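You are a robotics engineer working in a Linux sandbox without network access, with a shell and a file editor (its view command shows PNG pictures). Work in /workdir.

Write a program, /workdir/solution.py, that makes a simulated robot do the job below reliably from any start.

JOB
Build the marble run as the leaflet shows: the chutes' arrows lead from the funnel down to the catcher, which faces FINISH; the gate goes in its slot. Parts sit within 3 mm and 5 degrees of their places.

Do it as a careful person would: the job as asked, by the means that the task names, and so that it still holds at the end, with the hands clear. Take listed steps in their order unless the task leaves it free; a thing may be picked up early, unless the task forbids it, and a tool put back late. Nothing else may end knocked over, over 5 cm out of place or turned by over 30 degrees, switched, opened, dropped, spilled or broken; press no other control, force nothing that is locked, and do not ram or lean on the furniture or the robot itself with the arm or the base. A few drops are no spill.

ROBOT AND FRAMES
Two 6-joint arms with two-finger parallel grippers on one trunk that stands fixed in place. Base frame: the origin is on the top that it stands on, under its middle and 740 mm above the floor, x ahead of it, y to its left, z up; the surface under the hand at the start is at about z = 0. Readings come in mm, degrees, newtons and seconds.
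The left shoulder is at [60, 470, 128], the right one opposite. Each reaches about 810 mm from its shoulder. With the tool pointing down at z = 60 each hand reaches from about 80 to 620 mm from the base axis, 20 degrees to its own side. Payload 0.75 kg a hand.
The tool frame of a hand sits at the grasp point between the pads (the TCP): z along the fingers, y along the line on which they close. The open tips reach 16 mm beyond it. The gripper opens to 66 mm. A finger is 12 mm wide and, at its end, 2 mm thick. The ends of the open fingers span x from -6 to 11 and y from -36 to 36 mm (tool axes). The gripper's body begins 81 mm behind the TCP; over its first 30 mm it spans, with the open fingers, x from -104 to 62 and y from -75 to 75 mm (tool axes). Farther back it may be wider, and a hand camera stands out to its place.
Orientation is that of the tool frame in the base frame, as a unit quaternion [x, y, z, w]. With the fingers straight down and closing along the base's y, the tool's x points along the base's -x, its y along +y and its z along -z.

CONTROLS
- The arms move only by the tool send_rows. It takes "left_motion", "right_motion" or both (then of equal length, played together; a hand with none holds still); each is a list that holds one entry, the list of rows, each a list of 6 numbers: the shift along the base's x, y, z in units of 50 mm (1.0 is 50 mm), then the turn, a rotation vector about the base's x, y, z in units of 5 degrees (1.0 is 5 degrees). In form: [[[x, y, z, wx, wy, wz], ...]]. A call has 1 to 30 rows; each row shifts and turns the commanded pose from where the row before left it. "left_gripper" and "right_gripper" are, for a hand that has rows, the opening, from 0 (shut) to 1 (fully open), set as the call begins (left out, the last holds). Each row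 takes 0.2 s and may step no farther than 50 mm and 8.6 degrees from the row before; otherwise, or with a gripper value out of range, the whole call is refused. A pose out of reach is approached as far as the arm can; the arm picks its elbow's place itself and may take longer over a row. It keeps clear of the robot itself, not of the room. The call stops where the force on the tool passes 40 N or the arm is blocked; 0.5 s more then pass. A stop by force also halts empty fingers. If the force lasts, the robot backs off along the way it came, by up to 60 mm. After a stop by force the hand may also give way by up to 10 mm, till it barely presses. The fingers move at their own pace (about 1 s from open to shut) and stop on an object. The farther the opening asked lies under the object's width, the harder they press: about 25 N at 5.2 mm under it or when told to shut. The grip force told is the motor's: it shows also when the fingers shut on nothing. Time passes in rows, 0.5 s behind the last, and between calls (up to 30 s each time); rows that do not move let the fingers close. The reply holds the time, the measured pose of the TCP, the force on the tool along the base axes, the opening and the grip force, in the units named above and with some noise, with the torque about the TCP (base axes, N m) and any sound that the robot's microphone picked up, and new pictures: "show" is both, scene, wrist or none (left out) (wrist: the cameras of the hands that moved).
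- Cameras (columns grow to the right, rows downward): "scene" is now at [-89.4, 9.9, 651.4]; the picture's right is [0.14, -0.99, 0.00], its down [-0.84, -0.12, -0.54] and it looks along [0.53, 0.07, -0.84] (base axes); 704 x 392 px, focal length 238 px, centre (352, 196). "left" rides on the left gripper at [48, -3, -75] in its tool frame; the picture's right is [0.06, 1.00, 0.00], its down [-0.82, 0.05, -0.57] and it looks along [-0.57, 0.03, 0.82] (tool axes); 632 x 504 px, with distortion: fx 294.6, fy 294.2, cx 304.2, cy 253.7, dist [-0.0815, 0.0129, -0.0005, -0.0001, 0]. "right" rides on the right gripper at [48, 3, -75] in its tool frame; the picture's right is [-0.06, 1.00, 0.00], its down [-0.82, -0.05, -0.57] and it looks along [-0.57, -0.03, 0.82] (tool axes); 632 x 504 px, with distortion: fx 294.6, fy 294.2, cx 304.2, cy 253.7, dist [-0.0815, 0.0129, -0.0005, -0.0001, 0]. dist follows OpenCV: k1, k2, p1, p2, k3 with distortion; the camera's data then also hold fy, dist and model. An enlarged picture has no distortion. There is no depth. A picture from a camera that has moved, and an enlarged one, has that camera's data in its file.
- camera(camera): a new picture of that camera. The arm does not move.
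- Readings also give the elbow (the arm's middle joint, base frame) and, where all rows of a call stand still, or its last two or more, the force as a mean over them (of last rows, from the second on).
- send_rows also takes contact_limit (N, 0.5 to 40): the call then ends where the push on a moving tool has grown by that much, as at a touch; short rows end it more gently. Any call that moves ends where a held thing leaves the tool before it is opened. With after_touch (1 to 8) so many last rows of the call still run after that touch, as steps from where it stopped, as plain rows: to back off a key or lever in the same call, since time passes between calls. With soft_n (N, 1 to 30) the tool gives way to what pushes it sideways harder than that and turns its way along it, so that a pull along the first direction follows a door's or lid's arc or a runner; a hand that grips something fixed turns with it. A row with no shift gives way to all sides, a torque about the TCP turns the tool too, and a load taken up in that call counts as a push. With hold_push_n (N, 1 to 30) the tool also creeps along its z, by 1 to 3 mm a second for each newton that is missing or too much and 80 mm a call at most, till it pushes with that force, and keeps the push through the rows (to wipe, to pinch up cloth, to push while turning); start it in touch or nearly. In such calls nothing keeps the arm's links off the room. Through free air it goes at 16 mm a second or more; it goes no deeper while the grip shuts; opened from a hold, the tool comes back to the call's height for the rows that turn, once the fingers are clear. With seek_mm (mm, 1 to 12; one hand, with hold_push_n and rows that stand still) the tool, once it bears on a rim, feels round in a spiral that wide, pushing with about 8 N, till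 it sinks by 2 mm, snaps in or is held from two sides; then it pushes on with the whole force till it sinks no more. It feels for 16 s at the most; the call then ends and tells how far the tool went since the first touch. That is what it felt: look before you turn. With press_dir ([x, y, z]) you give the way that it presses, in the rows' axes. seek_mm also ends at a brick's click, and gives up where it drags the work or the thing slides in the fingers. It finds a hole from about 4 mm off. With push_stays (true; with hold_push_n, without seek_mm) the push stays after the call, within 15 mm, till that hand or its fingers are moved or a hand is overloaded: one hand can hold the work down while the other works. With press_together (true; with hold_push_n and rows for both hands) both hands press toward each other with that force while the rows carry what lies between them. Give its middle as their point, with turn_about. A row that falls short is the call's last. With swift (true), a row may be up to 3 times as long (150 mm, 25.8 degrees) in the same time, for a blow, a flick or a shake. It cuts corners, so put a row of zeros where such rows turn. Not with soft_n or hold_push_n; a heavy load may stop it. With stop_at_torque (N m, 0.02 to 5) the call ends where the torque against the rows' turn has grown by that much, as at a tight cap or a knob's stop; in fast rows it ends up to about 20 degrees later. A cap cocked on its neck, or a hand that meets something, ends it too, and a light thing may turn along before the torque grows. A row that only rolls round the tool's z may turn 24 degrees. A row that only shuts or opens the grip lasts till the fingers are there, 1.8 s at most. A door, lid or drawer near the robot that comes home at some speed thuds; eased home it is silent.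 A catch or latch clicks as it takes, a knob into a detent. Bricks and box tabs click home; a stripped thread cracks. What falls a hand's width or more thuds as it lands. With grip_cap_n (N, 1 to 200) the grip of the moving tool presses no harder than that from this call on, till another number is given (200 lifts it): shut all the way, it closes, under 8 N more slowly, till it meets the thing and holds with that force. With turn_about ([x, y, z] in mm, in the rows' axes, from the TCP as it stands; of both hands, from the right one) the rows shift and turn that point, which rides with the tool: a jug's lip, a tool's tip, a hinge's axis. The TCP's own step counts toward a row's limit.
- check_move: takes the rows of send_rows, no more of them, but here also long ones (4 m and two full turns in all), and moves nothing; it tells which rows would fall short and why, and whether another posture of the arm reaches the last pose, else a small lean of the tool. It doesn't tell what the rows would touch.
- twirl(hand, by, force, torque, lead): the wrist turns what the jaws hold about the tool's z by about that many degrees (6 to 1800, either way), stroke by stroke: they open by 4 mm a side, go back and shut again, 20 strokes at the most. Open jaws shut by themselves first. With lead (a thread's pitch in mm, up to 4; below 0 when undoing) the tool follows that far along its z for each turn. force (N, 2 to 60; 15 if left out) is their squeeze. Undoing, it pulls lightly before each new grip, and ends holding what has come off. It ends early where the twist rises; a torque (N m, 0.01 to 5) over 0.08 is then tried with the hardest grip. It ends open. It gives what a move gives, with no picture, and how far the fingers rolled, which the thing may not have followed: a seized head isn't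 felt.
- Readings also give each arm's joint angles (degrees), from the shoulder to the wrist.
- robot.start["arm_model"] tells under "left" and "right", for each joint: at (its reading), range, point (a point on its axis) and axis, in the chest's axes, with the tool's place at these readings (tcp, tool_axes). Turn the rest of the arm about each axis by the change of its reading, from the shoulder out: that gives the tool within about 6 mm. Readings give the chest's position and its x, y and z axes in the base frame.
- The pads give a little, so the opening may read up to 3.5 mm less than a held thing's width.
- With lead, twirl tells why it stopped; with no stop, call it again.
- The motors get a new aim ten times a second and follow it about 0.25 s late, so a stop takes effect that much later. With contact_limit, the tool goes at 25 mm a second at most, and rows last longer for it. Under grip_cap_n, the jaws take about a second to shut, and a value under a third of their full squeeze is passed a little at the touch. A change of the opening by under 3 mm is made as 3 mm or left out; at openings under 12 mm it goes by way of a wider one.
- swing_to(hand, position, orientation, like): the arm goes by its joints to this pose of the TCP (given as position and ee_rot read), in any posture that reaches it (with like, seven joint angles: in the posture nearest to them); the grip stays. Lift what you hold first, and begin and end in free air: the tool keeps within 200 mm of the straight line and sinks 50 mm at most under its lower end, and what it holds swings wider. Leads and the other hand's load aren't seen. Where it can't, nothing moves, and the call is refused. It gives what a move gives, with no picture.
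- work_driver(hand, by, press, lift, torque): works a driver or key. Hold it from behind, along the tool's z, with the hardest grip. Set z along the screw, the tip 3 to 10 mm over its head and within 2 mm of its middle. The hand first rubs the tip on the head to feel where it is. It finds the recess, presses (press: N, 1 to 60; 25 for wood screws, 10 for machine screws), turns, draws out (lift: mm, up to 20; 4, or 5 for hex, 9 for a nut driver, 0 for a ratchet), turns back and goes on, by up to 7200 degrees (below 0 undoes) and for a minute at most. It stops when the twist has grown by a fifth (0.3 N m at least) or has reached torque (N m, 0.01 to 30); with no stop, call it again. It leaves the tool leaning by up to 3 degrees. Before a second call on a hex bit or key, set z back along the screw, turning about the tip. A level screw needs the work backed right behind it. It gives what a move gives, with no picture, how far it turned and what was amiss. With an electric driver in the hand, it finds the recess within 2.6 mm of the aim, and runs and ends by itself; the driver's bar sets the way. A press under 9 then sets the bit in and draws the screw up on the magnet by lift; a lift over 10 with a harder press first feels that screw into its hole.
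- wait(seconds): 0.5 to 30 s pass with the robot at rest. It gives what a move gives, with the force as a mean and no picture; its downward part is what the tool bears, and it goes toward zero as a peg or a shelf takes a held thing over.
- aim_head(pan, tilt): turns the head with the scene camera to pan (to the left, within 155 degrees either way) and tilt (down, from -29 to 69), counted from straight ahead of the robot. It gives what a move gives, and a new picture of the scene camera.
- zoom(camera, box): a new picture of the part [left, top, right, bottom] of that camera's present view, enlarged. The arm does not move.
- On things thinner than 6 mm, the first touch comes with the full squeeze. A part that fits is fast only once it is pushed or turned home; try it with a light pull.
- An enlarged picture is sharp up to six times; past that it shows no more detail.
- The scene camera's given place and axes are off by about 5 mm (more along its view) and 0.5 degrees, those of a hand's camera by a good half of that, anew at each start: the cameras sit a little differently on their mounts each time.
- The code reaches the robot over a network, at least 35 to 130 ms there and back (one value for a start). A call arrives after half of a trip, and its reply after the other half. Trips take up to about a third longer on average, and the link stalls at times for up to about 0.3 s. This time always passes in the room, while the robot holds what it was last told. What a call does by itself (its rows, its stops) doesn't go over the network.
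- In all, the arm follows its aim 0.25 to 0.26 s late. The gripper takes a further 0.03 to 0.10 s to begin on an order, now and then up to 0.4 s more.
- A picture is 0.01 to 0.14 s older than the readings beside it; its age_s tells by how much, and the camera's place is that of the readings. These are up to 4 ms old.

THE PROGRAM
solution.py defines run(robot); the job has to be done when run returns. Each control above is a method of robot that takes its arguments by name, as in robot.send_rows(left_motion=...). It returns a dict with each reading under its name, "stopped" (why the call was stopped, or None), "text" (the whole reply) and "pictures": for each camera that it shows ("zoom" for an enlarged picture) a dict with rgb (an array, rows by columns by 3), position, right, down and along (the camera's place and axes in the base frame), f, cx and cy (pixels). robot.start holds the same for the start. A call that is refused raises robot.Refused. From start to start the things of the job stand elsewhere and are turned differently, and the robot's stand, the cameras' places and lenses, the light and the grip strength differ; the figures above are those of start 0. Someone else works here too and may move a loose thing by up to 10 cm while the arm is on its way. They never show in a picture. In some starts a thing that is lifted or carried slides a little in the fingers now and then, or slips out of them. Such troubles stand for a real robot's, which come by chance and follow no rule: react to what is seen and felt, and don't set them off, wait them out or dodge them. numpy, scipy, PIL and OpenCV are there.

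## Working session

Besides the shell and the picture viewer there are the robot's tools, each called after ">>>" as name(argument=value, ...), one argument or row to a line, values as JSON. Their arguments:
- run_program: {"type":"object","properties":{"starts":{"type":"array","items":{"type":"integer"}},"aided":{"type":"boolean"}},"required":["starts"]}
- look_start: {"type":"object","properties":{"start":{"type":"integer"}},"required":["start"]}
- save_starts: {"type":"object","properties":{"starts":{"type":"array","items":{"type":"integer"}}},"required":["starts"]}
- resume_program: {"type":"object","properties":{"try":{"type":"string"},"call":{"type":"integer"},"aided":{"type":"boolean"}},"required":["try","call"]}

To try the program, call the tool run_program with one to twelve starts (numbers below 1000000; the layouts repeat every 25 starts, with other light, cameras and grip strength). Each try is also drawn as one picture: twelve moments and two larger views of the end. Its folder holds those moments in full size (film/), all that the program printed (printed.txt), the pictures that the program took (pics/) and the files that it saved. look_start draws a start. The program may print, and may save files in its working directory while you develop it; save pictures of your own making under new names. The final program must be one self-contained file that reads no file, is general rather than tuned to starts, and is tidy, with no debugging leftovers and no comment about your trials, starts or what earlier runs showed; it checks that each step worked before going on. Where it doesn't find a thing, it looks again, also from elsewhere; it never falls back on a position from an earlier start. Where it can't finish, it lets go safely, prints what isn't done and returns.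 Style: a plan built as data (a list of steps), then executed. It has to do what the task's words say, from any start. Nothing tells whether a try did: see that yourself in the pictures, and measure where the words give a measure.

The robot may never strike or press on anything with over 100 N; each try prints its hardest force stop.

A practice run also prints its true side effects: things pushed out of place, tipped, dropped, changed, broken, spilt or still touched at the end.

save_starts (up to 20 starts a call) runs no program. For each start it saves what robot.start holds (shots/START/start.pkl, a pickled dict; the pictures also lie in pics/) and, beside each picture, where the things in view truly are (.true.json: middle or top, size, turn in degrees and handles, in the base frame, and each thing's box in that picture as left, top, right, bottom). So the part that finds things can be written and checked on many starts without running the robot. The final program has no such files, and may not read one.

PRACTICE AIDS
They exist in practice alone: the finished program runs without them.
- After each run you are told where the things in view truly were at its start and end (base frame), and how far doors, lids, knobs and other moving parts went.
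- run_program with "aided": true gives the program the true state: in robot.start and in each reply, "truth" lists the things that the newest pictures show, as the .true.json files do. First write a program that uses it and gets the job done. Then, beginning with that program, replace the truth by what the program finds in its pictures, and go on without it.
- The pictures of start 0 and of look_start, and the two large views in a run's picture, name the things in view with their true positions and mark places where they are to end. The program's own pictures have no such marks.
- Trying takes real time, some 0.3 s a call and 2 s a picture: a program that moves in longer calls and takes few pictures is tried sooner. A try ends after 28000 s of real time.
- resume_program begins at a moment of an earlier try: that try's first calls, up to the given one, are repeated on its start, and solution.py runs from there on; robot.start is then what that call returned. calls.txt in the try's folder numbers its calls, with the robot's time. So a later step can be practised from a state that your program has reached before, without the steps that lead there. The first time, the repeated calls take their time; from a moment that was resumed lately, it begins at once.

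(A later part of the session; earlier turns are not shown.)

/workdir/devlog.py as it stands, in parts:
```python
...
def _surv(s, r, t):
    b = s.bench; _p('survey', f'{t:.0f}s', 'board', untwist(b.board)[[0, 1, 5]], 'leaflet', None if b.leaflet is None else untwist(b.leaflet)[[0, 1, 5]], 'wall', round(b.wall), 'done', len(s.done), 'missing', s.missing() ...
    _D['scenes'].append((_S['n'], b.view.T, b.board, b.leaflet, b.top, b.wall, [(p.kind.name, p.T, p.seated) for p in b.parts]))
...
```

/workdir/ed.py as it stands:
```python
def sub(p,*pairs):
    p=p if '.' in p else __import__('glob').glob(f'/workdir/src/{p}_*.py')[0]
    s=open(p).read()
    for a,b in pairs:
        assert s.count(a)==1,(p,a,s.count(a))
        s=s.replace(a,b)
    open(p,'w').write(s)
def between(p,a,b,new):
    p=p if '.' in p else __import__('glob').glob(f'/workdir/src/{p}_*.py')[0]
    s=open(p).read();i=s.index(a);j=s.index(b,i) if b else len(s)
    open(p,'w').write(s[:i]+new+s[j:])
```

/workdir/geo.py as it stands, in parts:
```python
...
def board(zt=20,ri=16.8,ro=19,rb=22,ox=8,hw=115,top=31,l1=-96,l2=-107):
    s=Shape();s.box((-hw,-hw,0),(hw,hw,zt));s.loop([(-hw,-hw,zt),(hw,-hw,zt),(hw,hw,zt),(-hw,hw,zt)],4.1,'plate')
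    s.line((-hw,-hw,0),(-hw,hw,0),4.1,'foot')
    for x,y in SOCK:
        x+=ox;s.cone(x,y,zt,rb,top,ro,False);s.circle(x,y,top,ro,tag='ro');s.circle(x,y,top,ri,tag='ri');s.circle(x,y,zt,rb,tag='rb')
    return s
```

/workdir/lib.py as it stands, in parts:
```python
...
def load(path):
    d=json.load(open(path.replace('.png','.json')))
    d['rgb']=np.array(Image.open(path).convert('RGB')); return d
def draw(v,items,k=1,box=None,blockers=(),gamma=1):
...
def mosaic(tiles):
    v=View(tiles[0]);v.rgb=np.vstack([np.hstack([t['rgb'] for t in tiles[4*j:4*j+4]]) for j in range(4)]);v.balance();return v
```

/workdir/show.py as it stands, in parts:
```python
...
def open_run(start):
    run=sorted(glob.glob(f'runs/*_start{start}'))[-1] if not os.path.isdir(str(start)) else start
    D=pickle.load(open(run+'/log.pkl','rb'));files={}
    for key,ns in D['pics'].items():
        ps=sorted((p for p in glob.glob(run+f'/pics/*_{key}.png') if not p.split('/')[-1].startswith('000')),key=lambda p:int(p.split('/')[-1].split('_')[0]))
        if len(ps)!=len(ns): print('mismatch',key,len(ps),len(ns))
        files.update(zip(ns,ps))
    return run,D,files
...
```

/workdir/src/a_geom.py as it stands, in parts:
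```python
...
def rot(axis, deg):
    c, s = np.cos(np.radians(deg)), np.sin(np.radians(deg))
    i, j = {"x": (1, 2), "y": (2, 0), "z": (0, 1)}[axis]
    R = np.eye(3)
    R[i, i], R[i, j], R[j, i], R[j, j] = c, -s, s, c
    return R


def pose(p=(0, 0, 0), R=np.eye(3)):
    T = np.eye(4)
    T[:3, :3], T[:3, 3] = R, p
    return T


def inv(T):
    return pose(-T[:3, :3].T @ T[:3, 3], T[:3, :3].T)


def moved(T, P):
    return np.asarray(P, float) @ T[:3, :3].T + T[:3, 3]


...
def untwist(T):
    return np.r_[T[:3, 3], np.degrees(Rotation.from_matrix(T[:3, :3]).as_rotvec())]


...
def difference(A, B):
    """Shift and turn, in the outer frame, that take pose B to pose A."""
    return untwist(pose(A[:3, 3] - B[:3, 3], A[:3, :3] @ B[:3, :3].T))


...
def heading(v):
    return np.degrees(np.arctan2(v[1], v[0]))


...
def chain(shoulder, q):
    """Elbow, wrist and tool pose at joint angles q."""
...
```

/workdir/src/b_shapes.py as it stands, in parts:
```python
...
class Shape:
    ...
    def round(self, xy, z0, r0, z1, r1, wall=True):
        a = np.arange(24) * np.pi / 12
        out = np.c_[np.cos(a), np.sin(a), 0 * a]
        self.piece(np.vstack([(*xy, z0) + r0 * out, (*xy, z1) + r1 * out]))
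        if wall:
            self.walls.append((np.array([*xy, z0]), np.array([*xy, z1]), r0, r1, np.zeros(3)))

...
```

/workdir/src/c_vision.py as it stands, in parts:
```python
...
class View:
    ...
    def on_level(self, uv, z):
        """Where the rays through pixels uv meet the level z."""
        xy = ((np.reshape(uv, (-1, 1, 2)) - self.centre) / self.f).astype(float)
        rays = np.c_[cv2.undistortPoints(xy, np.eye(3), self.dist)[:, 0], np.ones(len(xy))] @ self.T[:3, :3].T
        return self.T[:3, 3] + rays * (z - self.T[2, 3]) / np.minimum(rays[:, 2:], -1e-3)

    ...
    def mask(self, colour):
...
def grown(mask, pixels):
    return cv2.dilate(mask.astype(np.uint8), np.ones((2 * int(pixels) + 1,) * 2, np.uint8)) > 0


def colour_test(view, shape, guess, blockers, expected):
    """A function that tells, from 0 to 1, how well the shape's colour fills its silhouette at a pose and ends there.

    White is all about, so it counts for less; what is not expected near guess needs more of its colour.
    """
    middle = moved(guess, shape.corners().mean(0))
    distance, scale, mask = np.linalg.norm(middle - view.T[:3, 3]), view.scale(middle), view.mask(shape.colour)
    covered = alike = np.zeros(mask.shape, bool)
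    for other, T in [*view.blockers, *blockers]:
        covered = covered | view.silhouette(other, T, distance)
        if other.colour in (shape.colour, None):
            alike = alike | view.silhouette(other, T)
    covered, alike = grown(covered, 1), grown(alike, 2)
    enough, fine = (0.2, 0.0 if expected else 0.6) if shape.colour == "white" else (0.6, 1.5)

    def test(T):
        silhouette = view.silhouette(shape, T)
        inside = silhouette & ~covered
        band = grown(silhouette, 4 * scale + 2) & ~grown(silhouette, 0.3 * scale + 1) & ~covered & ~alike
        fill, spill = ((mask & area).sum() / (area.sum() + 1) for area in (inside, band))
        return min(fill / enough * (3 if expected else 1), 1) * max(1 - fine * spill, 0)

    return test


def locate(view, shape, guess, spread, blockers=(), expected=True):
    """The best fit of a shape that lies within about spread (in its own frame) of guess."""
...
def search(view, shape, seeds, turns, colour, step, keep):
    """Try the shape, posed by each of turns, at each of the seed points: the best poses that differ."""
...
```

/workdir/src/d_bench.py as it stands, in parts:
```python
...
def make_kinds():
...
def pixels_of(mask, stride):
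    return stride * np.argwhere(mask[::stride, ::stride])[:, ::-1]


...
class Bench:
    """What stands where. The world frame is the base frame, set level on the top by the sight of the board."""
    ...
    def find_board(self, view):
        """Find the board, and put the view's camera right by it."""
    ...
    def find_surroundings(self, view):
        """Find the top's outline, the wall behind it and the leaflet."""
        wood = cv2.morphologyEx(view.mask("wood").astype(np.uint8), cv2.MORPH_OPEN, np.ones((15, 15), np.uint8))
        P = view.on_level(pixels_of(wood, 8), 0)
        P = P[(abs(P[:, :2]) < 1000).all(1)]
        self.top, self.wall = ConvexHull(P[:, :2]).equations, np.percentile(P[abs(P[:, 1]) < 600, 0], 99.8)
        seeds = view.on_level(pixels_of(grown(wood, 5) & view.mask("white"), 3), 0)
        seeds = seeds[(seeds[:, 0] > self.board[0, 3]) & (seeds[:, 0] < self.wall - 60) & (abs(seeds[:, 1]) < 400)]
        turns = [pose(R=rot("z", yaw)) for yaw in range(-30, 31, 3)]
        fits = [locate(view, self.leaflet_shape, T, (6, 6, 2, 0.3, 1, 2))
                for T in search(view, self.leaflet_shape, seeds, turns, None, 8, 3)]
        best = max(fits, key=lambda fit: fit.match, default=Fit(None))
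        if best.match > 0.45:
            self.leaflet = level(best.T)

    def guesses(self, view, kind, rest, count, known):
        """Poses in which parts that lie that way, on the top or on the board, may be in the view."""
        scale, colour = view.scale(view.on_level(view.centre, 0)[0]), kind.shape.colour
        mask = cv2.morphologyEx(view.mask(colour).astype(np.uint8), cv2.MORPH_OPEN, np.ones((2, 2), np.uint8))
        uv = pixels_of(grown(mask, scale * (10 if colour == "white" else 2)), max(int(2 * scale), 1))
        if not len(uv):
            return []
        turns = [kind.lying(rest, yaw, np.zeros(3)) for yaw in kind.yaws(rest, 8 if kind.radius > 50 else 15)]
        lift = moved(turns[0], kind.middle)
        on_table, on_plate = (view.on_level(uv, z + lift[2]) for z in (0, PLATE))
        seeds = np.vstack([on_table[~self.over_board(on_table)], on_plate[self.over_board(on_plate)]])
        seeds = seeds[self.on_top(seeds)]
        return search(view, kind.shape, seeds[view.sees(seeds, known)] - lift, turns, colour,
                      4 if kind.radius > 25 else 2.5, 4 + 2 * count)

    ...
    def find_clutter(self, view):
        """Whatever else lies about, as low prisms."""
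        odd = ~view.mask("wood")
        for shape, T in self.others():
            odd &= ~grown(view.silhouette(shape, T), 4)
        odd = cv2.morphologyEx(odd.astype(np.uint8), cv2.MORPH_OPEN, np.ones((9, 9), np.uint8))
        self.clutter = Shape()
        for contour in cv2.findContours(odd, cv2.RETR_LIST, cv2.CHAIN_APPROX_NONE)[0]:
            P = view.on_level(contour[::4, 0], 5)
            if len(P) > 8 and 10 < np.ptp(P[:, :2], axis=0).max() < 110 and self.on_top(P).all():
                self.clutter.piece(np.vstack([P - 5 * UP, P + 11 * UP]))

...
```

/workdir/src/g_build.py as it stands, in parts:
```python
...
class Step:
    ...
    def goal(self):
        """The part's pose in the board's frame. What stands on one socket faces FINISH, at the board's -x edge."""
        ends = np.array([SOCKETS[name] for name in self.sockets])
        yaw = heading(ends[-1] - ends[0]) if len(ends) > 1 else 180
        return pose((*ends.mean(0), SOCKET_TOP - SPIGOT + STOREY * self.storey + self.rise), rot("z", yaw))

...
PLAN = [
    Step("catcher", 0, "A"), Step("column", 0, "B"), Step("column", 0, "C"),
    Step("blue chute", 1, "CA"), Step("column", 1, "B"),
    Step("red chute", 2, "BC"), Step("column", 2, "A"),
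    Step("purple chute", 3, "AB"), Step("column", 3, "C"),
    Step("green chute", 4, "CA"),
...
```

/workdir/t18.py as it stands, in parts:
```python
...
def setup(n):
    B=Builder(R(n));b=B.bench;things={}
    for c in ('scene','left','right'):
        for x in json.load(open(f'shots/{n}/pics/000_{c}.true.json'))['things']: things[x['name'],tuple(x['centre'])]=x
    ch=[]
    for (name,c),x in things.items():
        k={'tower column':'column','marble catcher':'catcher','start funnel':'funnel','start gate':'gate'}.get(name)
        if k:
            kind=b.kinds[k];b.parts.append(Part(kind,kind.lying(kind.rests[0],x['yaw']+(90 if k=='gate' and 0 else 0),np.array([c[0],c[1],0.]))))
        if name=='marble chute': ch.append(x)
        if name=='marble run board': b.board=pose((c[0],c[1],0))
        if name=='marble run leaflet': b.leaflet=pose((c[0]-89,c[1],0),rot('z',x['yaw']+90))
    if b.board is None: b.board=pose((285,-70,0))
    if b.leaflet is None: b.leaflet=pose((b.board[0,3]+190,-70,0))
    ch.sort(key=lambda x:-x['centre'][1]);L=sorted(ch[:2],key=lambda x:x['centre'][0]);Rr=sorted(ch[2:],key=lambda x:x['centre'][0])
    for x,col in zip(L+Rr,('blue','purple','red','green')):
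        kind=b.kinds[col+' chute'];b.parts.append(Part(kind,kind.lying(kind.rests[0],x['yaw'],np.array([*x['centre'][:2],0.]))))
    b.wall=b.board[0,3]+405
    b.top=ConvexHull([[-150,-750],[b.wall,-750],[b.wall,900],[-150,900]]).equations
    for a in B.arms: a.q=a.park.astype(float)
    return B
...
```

View /workdir/pics/m1.png

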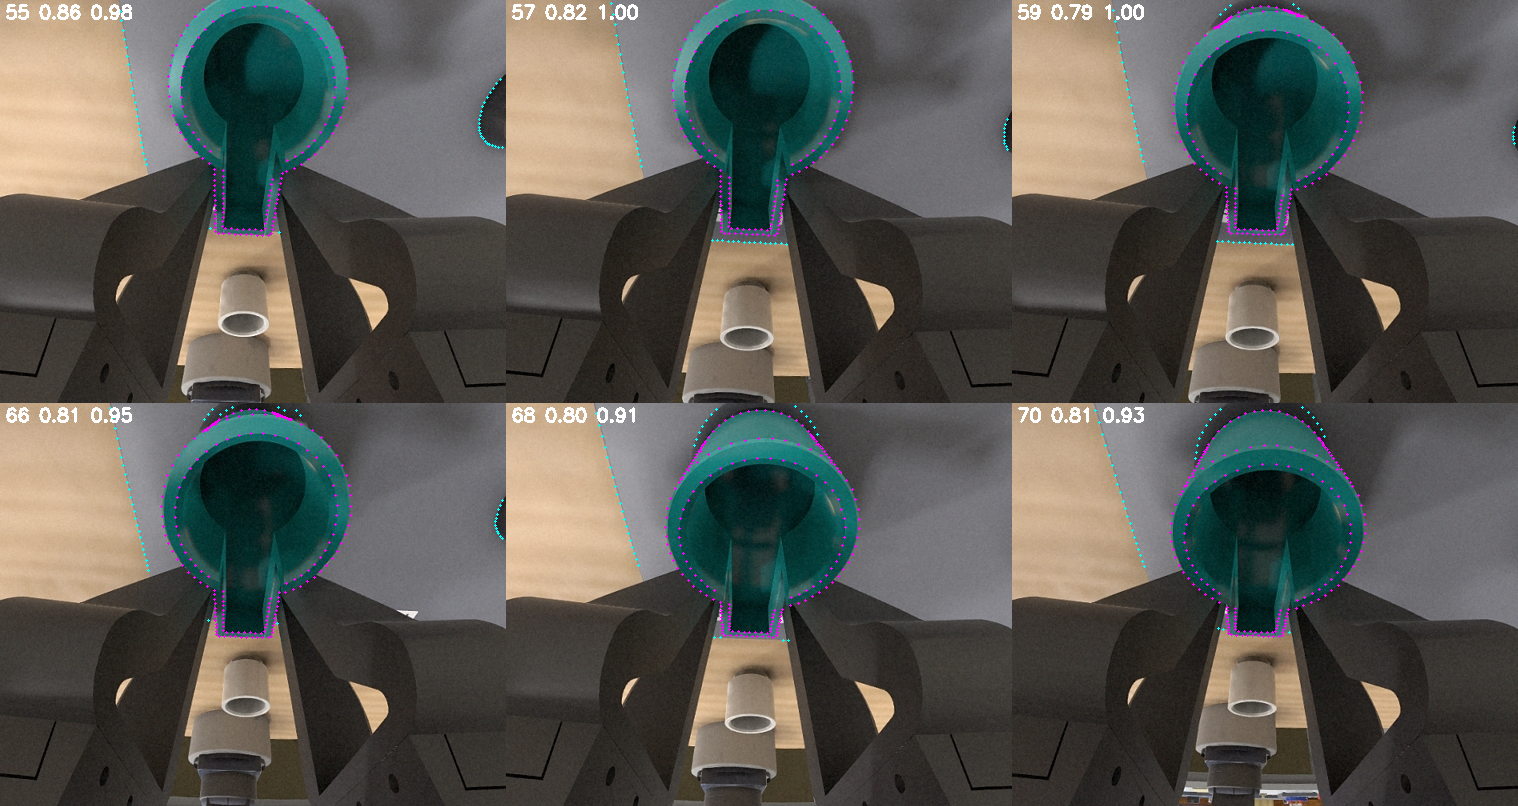

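```bash
cd /workdir && grep -E "^\[ ?(4[6-9]|5[0-9]|6[0-9]|7[0-8]) " runs/022_start129/log.txt | grep -v "fit teal\|fit sight"| cut -c1-150 | head -70; cat > t30.py <<'E'
import sys
from lib import *
from show import open_run
run,D,files=open_run(sys.argv[1]);a,b=map(int,sys.argv[2:4]);step=PLAN[int(sys.argv[4])]
for s in D['sights']:
    n=s['hand'][0]
    if a<=n<=b:
        bs=[f for f in D['fits'] if f['n'] in (n,n-1) and f['colour'] is None]
        B=bs[-1]['T'] if bs else D['states'][0]['board']
        print(n,s['kind'],f"{s['match']:.2f}",untwist(inv(B@step.goal())@s['T']),'hold',untwist(inv(s['hand'][3])@s['T'])[:3])
E
python3 t30.py 129 47 78 0
```

```text
[ 46  152s]    taken gap 20.7 hold [-0.1  0.  -1.   0.  -0.1  0. ]
[ 48  161s]       fit None 0.93 162 [-0.4 -0.1  0.5 -0.   0.  -0.1]
[ 49  164s]       fit None 1.00 43 [ 0.4 -0.2 -0.5 -0.  -0.  -0.1]
[ 50  165s]       fit None 0.95 76 [-0.1  0.1 -0.  -0.   0.  -0. ]
[ 51  167s]       fit None 1.00 38 [-0.  -0.1  0.3 -0.  -0.  -0. ]
[ 52  168s]       fit None 0.95 71 [ 0.1 -0.2 -0.1 -0.  -0.   0. ]
[ 53  170s]       fit None 1.00 40 [-0.1  0.3 -0.2  0.  -0.  -0. ]
[ 54  171s]       fit None 0.92 75 [ 0.  -0.1  0.3 -0.   0.1  0. ]
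[ 55  173s]       fit None 0.98 47 [-0.3  0.  -0.2 -0.  -0.  -0. ]
[ 55  173s]    lined up [ 0.2  0.5 12.1 -0.   0.  -0.1] hold [-0.2  0.1 -1.2  0.  -0.2 -0.1] place-belief [-0.1 -0.1 -0.1]
[ 56  175s]    pressed [-0.4 -1.   4.6] F [ 0.8 -3.  11.3]
[ 57  176s]       fit None 1.00 45 [ 0.5  0.1 -0.1  0.  -0.   0. ]
[ 58  178s]    pressed [-1.4 -1.4 11.6] F [-1.3  0.1 15.5]
[ 59  179s]   SLID [-1.1 -0.5  4.5 -0.6  6.2  0.7] gap 20.7
[ 59  179s]       fit None 1.00 45 [-0.1 -0.3  0.3  0.  -0.   0. ]
[ 60  182s]   NOT HOME [ 0.4  0.7 19.2 -0.1  6.2  1.7]
[ 60  182s]       fit None 0.96 69 [-0.2  0.4  0.2 -0.   0.1  0.1]
[ 61  184s]       fit None 0.97 49 [ 0.1 -0.1 -0.5 -0.1 -0.  -0. ]
[ 62  186s]       fit None 1.00 44 [-0.3 -0.   0.1 -0.   0.   0.1]
[ 63  188s]       fit None 0.90 39 [ 0.2 -0.  -0.2 -0.   0.   0. ]
[ 64  190s]       fit None 0.99 48 [-0.1  0.   0.4  0.   0.   0. ]
[ 65  192s]       fit None 0.95 44 [ 0.2  0.1 -0.1  0.   0.   0. ]
[ 66  194s]       fit None 0.95 47 [ 0.   0.1 -0.1  0.  -0.  -0. ]
[ 66  194s]    lined up [ 1.8 -0.5 11.3 -0.1  0.   0. ] hold [-1.7  0.1 -1.5  0.1  7.4 -0.7] place-belief [-0.1 -0.  -0.2]
[ 67  196s]    pressed [ 0.1 -0.3  3.2] F [ 3.3 -5.  10.8]
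[ 68  197s]   SLID [-0.8  0.1  3.4  0.1  5.2 -0.1] gap 20.7
[ 68  197s]       fit None 0.91 37 [-0.4  0.  -0.3 -0.  -0.   0. ]
[ 69  201s]    pressed [-0.  -1.4 14. ] F [-9.6 18.7 13.7]
[ 70  202s]       fit None 0.93 38 [-0.3  0.2 -0.3 -0.   0.  -0. ]
[ 71  204s]   NOT HOME [-1.4  1.4 15.1 -0.4  1.4  1.2]
[ 71  204s]       fit None 0.94 54 [ 0.4 -0.2  0.8 -0.   0.1  0. ]
[ 72  206s]       fit None 0.94 61 [-0.1 -0.3 -0.3  0.1  0.  -0. ]
[ 73  207s]       fit None 0.97 47 [-0.2  0.1  0.1  0.1  0.   0. ]
[ 73  207s]    lined up [-1.4 -0.1 13.3  0.3  0.1 -0.1] hold [-3.   0.1 -1.4  0.1 13.7 -0.5] place-belief [-0.6 -0.2 -0.1]
[ 74  210s]    pressed [-1.   0.4  4.9] F [ 3.3 -5.9 15. ]
[ 75  211s]       fit None 0.89 37 [-0.3  0.4 -0.9 -0.1 -0.  -0. ]
[ 75  211s]    home [-0.5  0.2  1.1  0.3  0.  -0.2]
[ 77  214s]       fit None 0.93 107 [ 1.2 -0.5  1.1  0.  -0.2 -0.1]
[ 77  214s]    seated [ 0.4 -0.3  0.2 -0.  -0.2 -0.2] 0.84
[ 77  214s] MOVE column(198,-329,20) -> B0 right cost 0.8 (0.0,0.8) lean 0,0 plan 1s
48 catcher 0.83 [ 1.   -0.79 50.34 -0.08 -0.61  0.68] hold [36.06 -0.03 21.62]
49 catcher 0.86 [ 0.34 -1.91 12.12 -0.33  0.13 -0.17] hold [36.18 -0.02 21.45]
50 catcher 0.86 [-1.56  2.68 13.9   0.2   0.38  0.11] hold [36.18 -0.03 21.44]
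51 catcher 0.86 [ 1.8  -2.68  8.64 -0.49 -0.18  0.13] hold [36.19 -0.01 21.45]
52 catcher 0.84 [ 1.43  1.98 16.64  0.14 -0.24 -0.29] hold [36.17 -0.04 21.47]
53 catcher 0.87 [ 1.32 -1.81  8.25 -0.19 -0.18 -0.12] hold [36.21 -0.03 21.37]
54 catcher 0.86 [-1.42  1.3  14.91  0.22  0.25  0.22] hold [36.18 -0.04 21.47]
55 catcher 0.86 [ 0.15  0.48 12.1  -0.01  0.01 -0.1 ] hold [36.18 -0.02 21.42]
57 catcher 0.82 [0.5  0.46 1.76 0.11 1.14 0.78] hold [36.42 -0.11 20.65]
59 catcher 0.79 [ 0.15  0.07  3.65 -0.04  6.47  1.49] hold [37.4  -0.68 16.1 ]
60 catcher 0.79 [ 0.2   1.26 18.95  0.28  6.33  1.42] hold [37.41 -0.43 16.15]
61 catcher 0.79 [ 2.88  0.95 14.56  0.27 -0.14 -0.15] hold [37.4  -0.41 16.14]
62 catcher 0.78 [-0.3   0.69 13.55  0.08  0.5  -0.33] hold [37.42 -0.39 16.12]
63 catcher 0.78 [ 3.9  -1.21 10.21 -0.34 -0.5   0.06] hold [37.44 -0.36 16.12]
64 catcher 0.80 [ 0.1   0.74 13.9  -0.01  0.38 -0.19] hold [37.41 -0.42 16.12]
65 catcher 0.80 [ 2.56 -0.14 11.89 -0.12 -0.33 -0.16] hold [37.39 -0.38 16.17]
66 catcher 0.80 [ 1.77 -0.55 11.34 -0.1   0.02  0.02] hold [37.39 -0.39 16.17]
68 catcher 0.80 [-0.25  0.42  2.24  0.28  5.29  0.13] hold [37.8  -0.25 12.67]
70 catcher 0.81 [-0.61  0.79  1.5   0.12  1.44  1.19] hold [37.82 -0.37 11.91]
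71 catcher 0.80 [-0.99  1.27 14.37 -0.39  1.46  1.19] hold [37.82 -0.36 11.82]
72 catcher 0.80 [-0.32  2.03 15.17  0.53  0.12 -0.04] hold [37.81 -0.35 11.77]
73 catcher 0.80 [-1.41 -0.12 13.31  0.28  0.15 -0.14] hold [37.81 -0.32 11.83]
75 catcher 0.81 [-0.5   0.19  1.05  0.27  0.01 -0.18] hold [37.83 -0.32 11.7 ]
77 catcher 0.84 [ 0.43 -0.25  0.21 -0.03 -0.19 -0.16] hold [47.83  2.02 47.37]
```

```bash
cd /workdir && grep -E "^\[(21[4-9]|22[0-3]|26[3-9]|27[0-2]) " runs/022_start129/log.txt | cut -c1-150; cat > t31.py <<'E'
import sys
from lib import *
from show import open_run
run,D,files=open_run(sys.argv[1]);a,b=map(int,sys.argv[2:4])
for s in D['sights']:
    n=s['hand'][0]
    if a<=n<=b:
        tool=s['hand'][3];k=make_kinds()[s['kind']] if 0 else None
        print(n,s['kind'],f"{s['match']:.2f}",'T',s['T'][:3,3],'z',s['T'][:3,2],'tool',tool[:3,3],tool[:3,2],'gap',s['hand'][2])
for j in D['joints']:
    if a<=j[1]<=b: print(j[1],'q',j[3],'aim-q',j[4]-j[3],'ways',j[5],'fr',j[7])
E
python3 t31.py 129 215 272; Z=150 C=3 S=450 python3 show.py 129 217 219 221 266 268 270
```

```text
[214  592s]       fit None 0.89 813 [ 0.4  0.1  0.2  0.1 -0.1  0.1]
[214  592s]       fit green 0.91 419 [-0.2 -0.2  0.2  0.  -0.1 -0.3]
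[214  592s]       fit sight green chute 0.91 n 419 
[214  592s]    seated [-0.2 -0.2  0.2  0.  -0.1 -0.3] 0.91
[214  592s] MOVE gate(629,-347,7 t90) -> STAGE [ 152.  -214.5] t90 right cost 10.3 (1.0,0.1) lean 15,15 plan 1s
[217  606s]       fit yellow 0.84 141 [-1.  -0.5  0.5 -0.4  0.1 -0.1]
[217  606s]       fit sight gate 0.84 n 141 
[219  608s]       fit yellow 0.84 141 [ 0.3 -0.   0.1 -0.2  0.1 -0. ]
[219  608s]       fit sight gate 0.84 n 141 
[221  610s]       fit yellow 0.83 142 [ 0.2  0.1 -0.4  0.2  0.1 -0. ]
[221  610s]       fit sight gate 0.83 n 142 
[222  611s]   STOP stopped in row 2 (right hand): the force on the tool passed its limit at 40 N (the readings are from after the stop); the commanded
[222  611s]   TROUBLE the right arm was stopped: stopped in row 2 (right hand): the force on the tool passed its limit at 40 N (the readings are from 
[263  649s]       fit sight green chute 0.94 n 491 scene
[263  649s] survey 6s board [327.8 -67.4  -0.3] leaflet [483.3  50.5  -1.6] wall 733 done 10 missing {} | funnel(400,373,17) gate(630,-345,7 t90)
[263  649s] MOVE gate(630,-345,7 t90) -> STAGE [267.4 121.9] t90 right cost 11.1 (0.8,0.6) lean 45,45 plan 1s
[266  666s]       fit yellow 0.60 149 [-1.  -3.4 10.5 -3.4 -0.1 -0. ]
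[266  666s]       fit yellow 0.79 150 [-1.6 -3.7 10.7 -5.  -0.2  7. ]
[266  666s]       fit sight gate 0.79 n 150 
[266  666s]   REPLAN
[266  666s] MOVE gate(632,-334,9 t90) -> STAGE [127.5 185.7] t90 right cost 13.8 (0.0,0.1) lean 23,30 plan 1s
[268  672s]       fit yellow 0.64 143 [-0.2  3.7  3.1  0.8 -0.4 -0.2]
[268  672s]       fit yellow 0.86 141 [ 1.6  0.9  3.5  0.2  0.2 -7.3]
[268  672s]       fit sight gate 0.86 n 141 
[270  675s]       fit yellow 0.87 153 [-0.3  1.   0.1 -0.7 -0.1  0.2]
[270  675s]       fit sight gate 0.87 n 153 
[272  679s]    taken gap 31.8 hold [-0.2  0.  -0.7 -0.   0.1 -0. ]
217 gate 0.84 T [ 629.81 -362.48    7.82] z [-0.02  1.   -0.  ] tool [ 631.92 -338.47   74.84] [ 0.01  0.25 -0.97] gap 35
219 gate 0.84 T [ 629.83 -362.34    7.53] z [-0.02  1.   -0.01] tool [ 632.28 -332.32   47.07] [ 0.03  0.29 -0.96] gap 35
221 gate 0.83 T [ 629.71 -362.75    7.33] z [-0.02  1.   -0.01] tool [ 633.55 -333.39   48.13] [ 0.04  0.27 -0.96] gap 35
266 gate 0.79 T [ 633.59 -350.55    8.55] z [-0.1   1.    0.01] tool [ 626.43 -338.54   30.16] [-0.07  0.68 -0.73] gap 35
268 gate 0.86 T [ 632.16 -347.2     7.06] z [-0.09  1.    0.  ] tool [ 633.66 -332.19   38.87] [ 0.38  0.06 -0.92] gap 46
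270 gate 0.87 T [ 631.1  -347.18    7.36] z [-0.11  0.99  0.01] tool [ 625.78 -330.34   19.3 ] [ 0.5   0.05 -0.87] gap 47
216 q [  8.16  57.64  26.72  13.41  93.16 -84.81] aim-q [-0.07 -0.16 -0.83 -0.1   0.37 -0.02] ways [-1.  1. -1.  1. -1.  1.] fr [0.13 0.93 0.39 0.09 0.14 0.15]
218 q [  8.12  55.19  37.19  15.44  83.97 -90.55] aim-q [ 0.37  2.61 -0.96 -1.9   0.92  3.2 ] ways [ 1.  1.  1.  1. -1. -1.] fr [0.13 0.93 0.38 0.09 0.14 0.15]
220 q [  8.3   55.53  36.16  14.49  84.5  -89.65] aim-q [ 0.39  5.04 -1.55 -2.94  1.18  5.98] ways [ 1.  1. -1. -1.  1.  1.] fr [0.13 0.93 0.38 0.09 0.14 0.15]
223 q [  8.74  58.36  28.9   12.52  90.77 -85.36] aim-q [-0.1   3.02 -1.78 -1.11  1.59  3.25] ways [ 0.  1. -1. -1.  1.  1.] fr [0.13 0.93 0.38 0.09 0.14 0.15]
224 q [ 59.41 -28.88  99.84   0.65  99.7   -0.14] aim-q [ 0.75 -0.11 -0.32 -0.21  0.21  0.44] ways [ 1.  1. -1.  1. -1.  1.] fr [0.15 1.11 0.34 0.17 0.16 0.15]
226 q [-57.46 -24.61  95.09  -4.36 103.24   5.02] aim-q [-2.43 -2.17  4.05  2.16 -2.04 -1.14] ways [-1. -1.  1. -1.  1.  1.] fr [0.13 0.93 0.38 0.09 0.14 0.15]
246 q [-62.93 -25.4   96.99  -0.95 100.09   3.45] aim-q [ 0.58 -1.55  2.15 -1.07 -1.86  0.36] ways [-1. -1.  1. -1. -1. -1.] fr [0.13 0.93 0.38 0.09 0.14 0.15]
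265 q [ -0.29  62.17  35.55  42.05  89.43 -96.08] aim-q [ 0.05 -2.27  4.85  0.73 -3.43 -2.15] ways [ 1.  1. -1.  1. -1. -1.] fr [0.13 0.93 0.38 0.09 0.14 0.15]
267 q [14.14 40.05 68.69 -3.55 49.56  4.59] aim-q [ 0.33  0.42  0.17 -1.52  0.6   1.1 ] ways [ 1.  1.  1. -1. -1.  1.] fr [0.13 0.93 0.38 0.09 0.14 0.15]
269 q [ 15.5   37.    80.75 -10.05  33.82  13.43] aim-q [-0.44  0.6  -0.03  0.36  0.17 -0.72] ways [ 1.  1.  1. -1. -1.  1.] fr [0.13 0.93 0.38 0.09 0.14 0.15]
272 q [16.16 35.11 77.94 -9.24 39.53 12.99] aim-q [-0.38 -2.9  -0.53 -0.03  0.69 -0.7 ] ways [ 0. -1. -1.  1.  1. -1.] fr [0.13 0.93 0.38 0.09 0.14 0.15]
```

View /workdir/pics/m1.png

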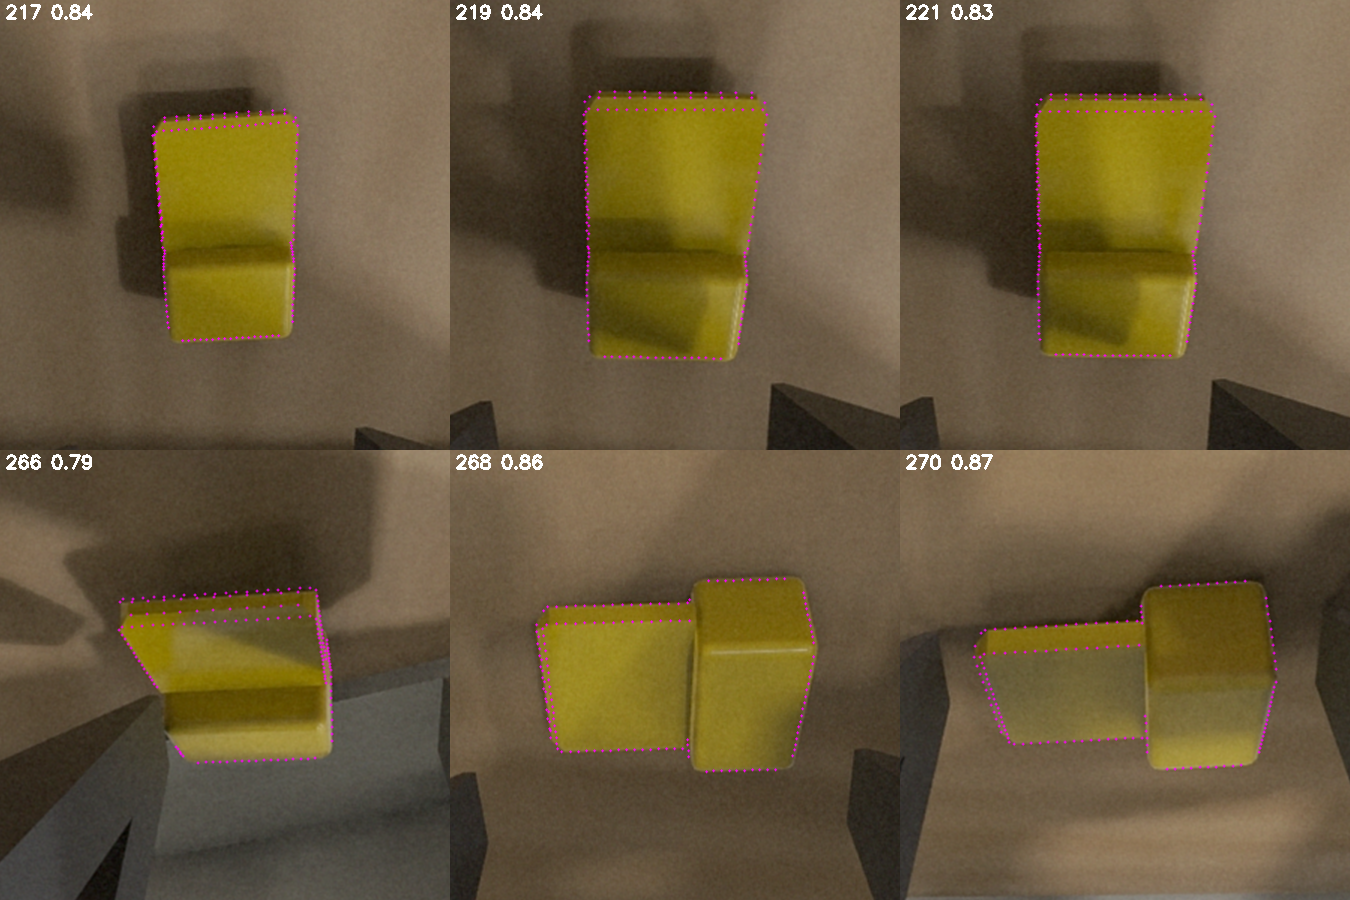

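```bash
cd /workdir && cat > t32.py <<'E'
from lib import *
rows=[]
for run in sorted(glob.glob('runs/01[3-6]_*')+glob.glob('runs/022_*')):
    try: D=pickle.load(open(run+'/log.pkl','rb'))
    except: continue
    seen={}
    for j in D.get('joints',[]):
        side,n,start,q,aim,ways,droop,fr,held=j
        if aim is None: continue
        s=aim-q-droop-ways*fr;seen[side]=seen.get(side,0)+1
        # tool displacement of the surprise
        sh=np.zeros(3);d=difference(chain(sh,q+s*(ways!=0))[2],chain(sh,q)[2])
        rows.append((run[5:],n,seen[side],abs(q-start).max(),np.linalg.norm(d[:3]),d[2],*s))
A=np.array([r[1:] for r in rows]);print(len(A))
for lo,hi in ((0,2),(2,15),(15,400)):
    m=(A[:,2]>=lo)&(A[:,2]<hi)&(A[:,1]>2);print(lo,hi,m.sum(),np.percentile(A[m,3],[50,90,99,100]),np.percentile(abs(A[m,5:]),99,axis=0))
for r in sorted(rows,key=lambda r:-r[4])[:28]: print(r[0],r[1],r[2],np.array(r[3:]))
E
python3 t32.py; grep -h survey runs/01[3-6]*/log.txt runs/022*/log.txt | cut -c20-110 | awk '{k=$3 $4 $5; if(!(k in s)){s[k]=1;print}}'
```

```text
991
0 2 126 [ 1.54  3.68  5.75 27.42] [0.29 1.06 0.98 0.66 0.79 0.94]
2 15 420 [ 1.73  5.74 10.76 25.97] [0.5  1.27 1.62 0.93 1.26 1.24]
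15 400 413 [ 2.99  6.47 15.86 37.1 ] [1.24 2.3  2.59 1.34 2.23 1.71]
022_start129 265 82 [99.53 37.1  36.76 -0.83 -5.5   4.43  1.89 -2.08 -2.72]
022_start129 267 83 [100.67  30.84  30.57   0.2   -2.91  -0.72  -1.13   3.45   2.99]
022_start129 220 78 [  1.03  27.42 -26.89   0.05   2.41   0.22  -0.87  -0.04   2.47]
022_start129 218 77 [ 10.47  25.97 -25.43   0.2    2.73  -0.82  -1.78   0.51   3.55]
022_start129 246 81 [84.93 25.11  1.49  2.93 -4.51  3.01  0.95 -0.09 -3.45]
022_start129 223 79 [ 6.49 24.3  23.47 -0.34 -2.03 -0.18  1.82  0.4  -2.73]
022_start129 226 80 [90.38 16.88 -4.53 -2.54 -5.32  4.91  4.36 -3.24 -5.02]
016_start107 169 29 [ 80.3   16.28 -16.13  -0.13   2.35  -1.69   0.26   0.97  -0.33]
022_start129 272 85 [ 5.88 13.98 13.96 -0.02 -1.53  0.28  0.25 -0.01 -0.42]
022_start143 157 47 [ 76.36  12.84 -12.48  -0.25   1.89  -0.67  -0.22   0.76  -0.42]
016_start107 111 14 [ 97.27  12.22 -11.98  -0.26   1.18  -0.09   0.15  -0.14  -0.28]
022_start139 93 22 [ 66.67  12.01 -11.99   0.01   1.27   0.06   0.1   -0.13   0.12]
022_start143 192 55 [ 86.54  11.68 -11.37   0.04   1.45  -0.66   0.57  -0.24   0.02]
016_start118 119 27 [ 72.31  11.03 -10.96   0.05   1.39  -0.46  -0.31   0.32   0.24]
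022_start143 96 25 [ 6.96 10.84 10.74  0.15 -1.01 -0.04  0.09 -0.04  0.06]
016_start107 214 75 [ 6.01 10.77 10.6  -0.   -0.82 -0.14  0.11 -0.09  0.36]
022_start139 94 23 [ 7.02 10.76 10.74  0.04 -0.82 -0.62 -0.19  0.75  0.29]
016_start118 254 100 [109.69  10.66  10.27   0.98   0.81  -2.59  -0.35   1.71   0.36]
022_start143 144 40 [ 13.54  10.64 -10.5    0.01   0.86   0.3    0.05  -0.4   -0.22]
016_start118 199 64 [88.06 10.54 -9.24  0.25  1.35 -0.87  0.88  0.21 -0.32]
022_start129 274 86 [64.76 10.17 -9.05  0.47 -0.17  1.84 -0.58 -1.21  0.51]
016_start107 135 45 [ 5.95 10.17  9.99  0.1  -0.48 -0.69 -0.18  0.36  0.23]
022_start143 219 66 [138.23  10.1   -9.18  -0.15   1.75  -1.31   0.36   0.72  -0.29]
022_start129 177 51 [ 2.78 10.05 -9.53 -0.04  0.04  1.76  0.03 -1.25 -0.02]
016_start107 176 32 [76.86  9.91 -9.77 -0.3  -1.05  2.72  0.07 -1.91 -0.51]
022_start143 158 48 [ 5.41  9.75  9.55 -0.02 -0.98 -0.27  0.31  0.39 -0.33]
016_start104 196 41 [91.86  9.64 -9.37  0.02  0.97 -0.33  0.81  0.1  -0.76]
022_start129 306 64 [154.89   9.56  -9.15  -0.04   0.28   1.24  -0.21  -1.28  -0.21]
37s board [238.7 -73.8   0.1] leaflet [441.7 -50.8   1.3] wall 644 | funnel(149,277,16) cat
18s board [343.5  31.6  -0.2] leaflet [511.8  -6.3   1. ] wall 749 done 0 missing {} | funn
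22s board [ 284.4 -176.7   -0.3] leaflet [ 493.  -190.7   -0.4] wall 687 done 0 missing {} 
20s board [336.4 -67.6   0.2] leaflet [490.8  51.5  -1.2] wall 737 done 0 missing {} | funn
33s board [ 331.4 -166.1   -0. ] leaflet [ 536.8 -166.6    0.1] wall 732 done 0 missing {'c
25s board [193.6 -21.2  -0.3] leaflet [373.5 -87.6   7.3] wall 599 done 0 missing {} | funn
22s board [343.9  31.2   0.1] leaflet [550.4  35.4  -0. ] wall 751 done 0 missing {} | funn
20s board [327.8 -67.4  -0.3] leaflet [483.3  50.5  -1.6] wall 733 done 0 missing {} | funn
25s board [194.5 -20.7  -0.3] leaflet [374.5 -87.1   7.4] wall 597 done 0 missing {} | funn
26s board [279.9  81.1  -0.2] leaflet [473.4  69.    1.9] wall 685 done 0 missing {} | funn
21s board [337.6  31.1  -0. ] leaflet [549.2  33.9   0.4] wall 746 done 0 missing {} | funn
```

```bash
cd /workdir && cat > t33.py <<'E'
import sys
from lib import *
from show import open_run
def first_scene(run,k=0):
    ps=sorted((p for p in glob.glob(run+'/pics/*_scene.png') if not p.split('/')[-1].startswith('000')),key=lambda p:int(p.split('/')[-1].split('_')[0]))
    n=int(ps[k].split('/')[-1].split('_')[0])
    zs=sorted((p for p in glob.glob(run+'/pics/*_zoom.png') if int(p.split('/')[-1].split('_')[0])>n),key=lambda p:int(p.split('/')[-1].split('_')[0]))[:16]
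    return mosaic([load(p) for p in zs])
if __name__=='__main__':
    v=first_scene('runs/022_start129');b=Bench(make_kinds());b.find_board(v);b.find_surroundings(v)
    true=pose((573-89-7,-63+2,0),rot('z',-1))
    im=draw(v,[(b.leaflet_shape,b.leaflet),(b.leaflet_shape,true)],1,box=(900,200,1900,900))
    Image.fromarray(im).save('pics/m1.png')
    f=locate(v,b.leaflet_shape,true,(6,6,2,.3,1,2));print(f.match,untwist(f.T))
    f=locate(v,b.leaflet_shape,b.leaflet,(6,6,2,.3,1,2));print(f.match,untwist(f.T))
E
python3 t33.py
```

```text
0.8678005189674884 [476.31 -59.48   5.32   0.     1.67  -1.8 ]
0.5960783644886597 [483.2   49.02   3.51  -0.01  -0.2   -1.75]
```

View /workdir/pics/m1.png

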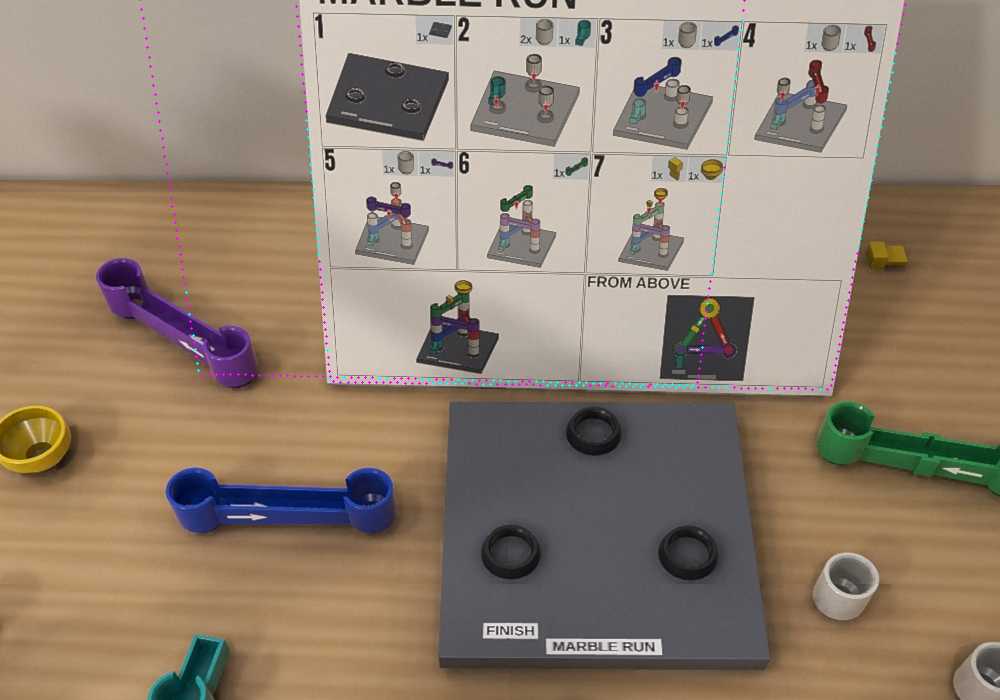

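```bash
cd /workdir && python3 - <<'E'
from ed import *
sub('d',('''        wood = cv2.morphologyEx(view.mask("wood").astype(np.uint8), cv2.MORPH_OPEN, np.ones((15, 15), np.uint8))
        P = view.on_level(pixels_of(wood, 8), 0)
''','''        P = view.on_level(pixels_of(opened(view.mask("wood"), 15), 8), 0)
'''),('''        seeds = view.on_level(pixels_of(grown(wood, 5) & view.mask("white"), 3), 0)
''','''        white = opened(view.mask("white"), 5)
        seeds = view.on_level(pixels_of(grown(white, 2) & grown(~white, 2), 3), 0)
'''),('search(view, self.leaflet_shape, seeds, turns, None, 8, 3)','search(view, self.leaflet_shape, seeds, turns, None, 8, 6)'),
('''        mask = cv2.morphologyEx(view.mask(colour).astype(np.uint8), cv2.MORPH_OPEN, np.ones((2, 2), np.uint8))
        uv = pixels_of(grown(mask, scale''','''        uv = pixels_of(grown(opened(view.mask(colour), 2), scale'''),
('''        odd = cv2.morphologyEx(odd.astype(np.uint8), cv2.MORPH_OPEN, np.ones((9, 9), np.uint8))
''',''),('cv2.findContours(odd, cv2','cv2.findContours(opened(odd, 9).astype(np.uint8), cv2'))
sub('c',('''def colour_test(''','''def opened(mask, pixels):
    return cv2.morphologyEx(mask.astype(np.uint8), cv2.MORPH_OPEN, np.ones((pixels, pixels), np.uint8)) > 0


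def colour_test('''))
E
cat > t34.py <<'E'
from t33 import *
import time,os
for run in sorted(glob.glob('runs/01[2-6]_*')+glob.glob('runs/022_*')+glob.glob('runs/02[3-9]_*')):
    if len(sys.argv)>1 and not any(a in run for a in sys.argv[1:]): continue
    n=int(run.split('start')[1])%25
    try: v=first_scene(run)
    except Exception as e: print(run,'-');continue
    b=Bench(make_kinds());b.find_board(v);t=time.time();b.find_surroundings(v);t=time.time()-t
    th={}
    for c in ('scene','left','right'):
        for x in json.load(open(f'shots/{n}/pics/000_{c}.true.json'))['things']: th[x['name']]=x
    L,B=th.get('marble run leaflet'),th.get('marble run board')
    mid=moved(b.leaflet,(89,0,0))-b.board[:3,3] if b.leaflet is not None else None
    print(run,f'{t:.0f}s',mid,heading(b.leaflet[:,0]).round(1), 'true',None if not(L and B) else (np.subtract(L['centre'],B['centre'])[:2],L['yaw']+90),flush=True)
E
python3 t34.py
```

```text
runs/012_start28 9s [290.52  26.88   0.  ] 1.2 true (array([292.,  25.]), 1.0)
runs/013_start53 8s [291.97  25.12   0.  ] 1.3 true (array([292.,  25.]), 1.0)
runs/014_start50 6s [257.18 -36.41   0.  ] 1.0 true (array([257., -36.]), 1.0)
runs/014_start51 6s [297.46 -14.53   0.  ] -0.4 true (array([297., -12.]), 0.0)
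runs/015_start4 -
runs/016_start104 6s [237.59   7.36   0.  ] -1.3 true (array([238.,   6.]), -1.0)
runs/016_start107 5s [294.32  -0.42   0.  ] 0.1 true None
runs/016_start113 9s [268.15 -55.09   0.  ] 7.3 true (array([269., -54.]), 8.0)
runs/016_start118 6s [295.58   4.12   0.  ] -0.0 true (array([297.,   4.]), 0.0)
runs/022_start129 5s [240.98   5.22   0.  ] -1.8 true (array([238.,   6.]), -1.0)
runs/022_start138 8s [268.26 -54.99   0.  ] 7.4 true (array([269., -54.]), 8.0)
runs/022_start139 8s [282.5   -9.13   0.  ] 1.9 true None
runs/022_start143 5s [300.56   3.4    0.  ] 0.4 true (array([297.,   4.]), 0.0)
```

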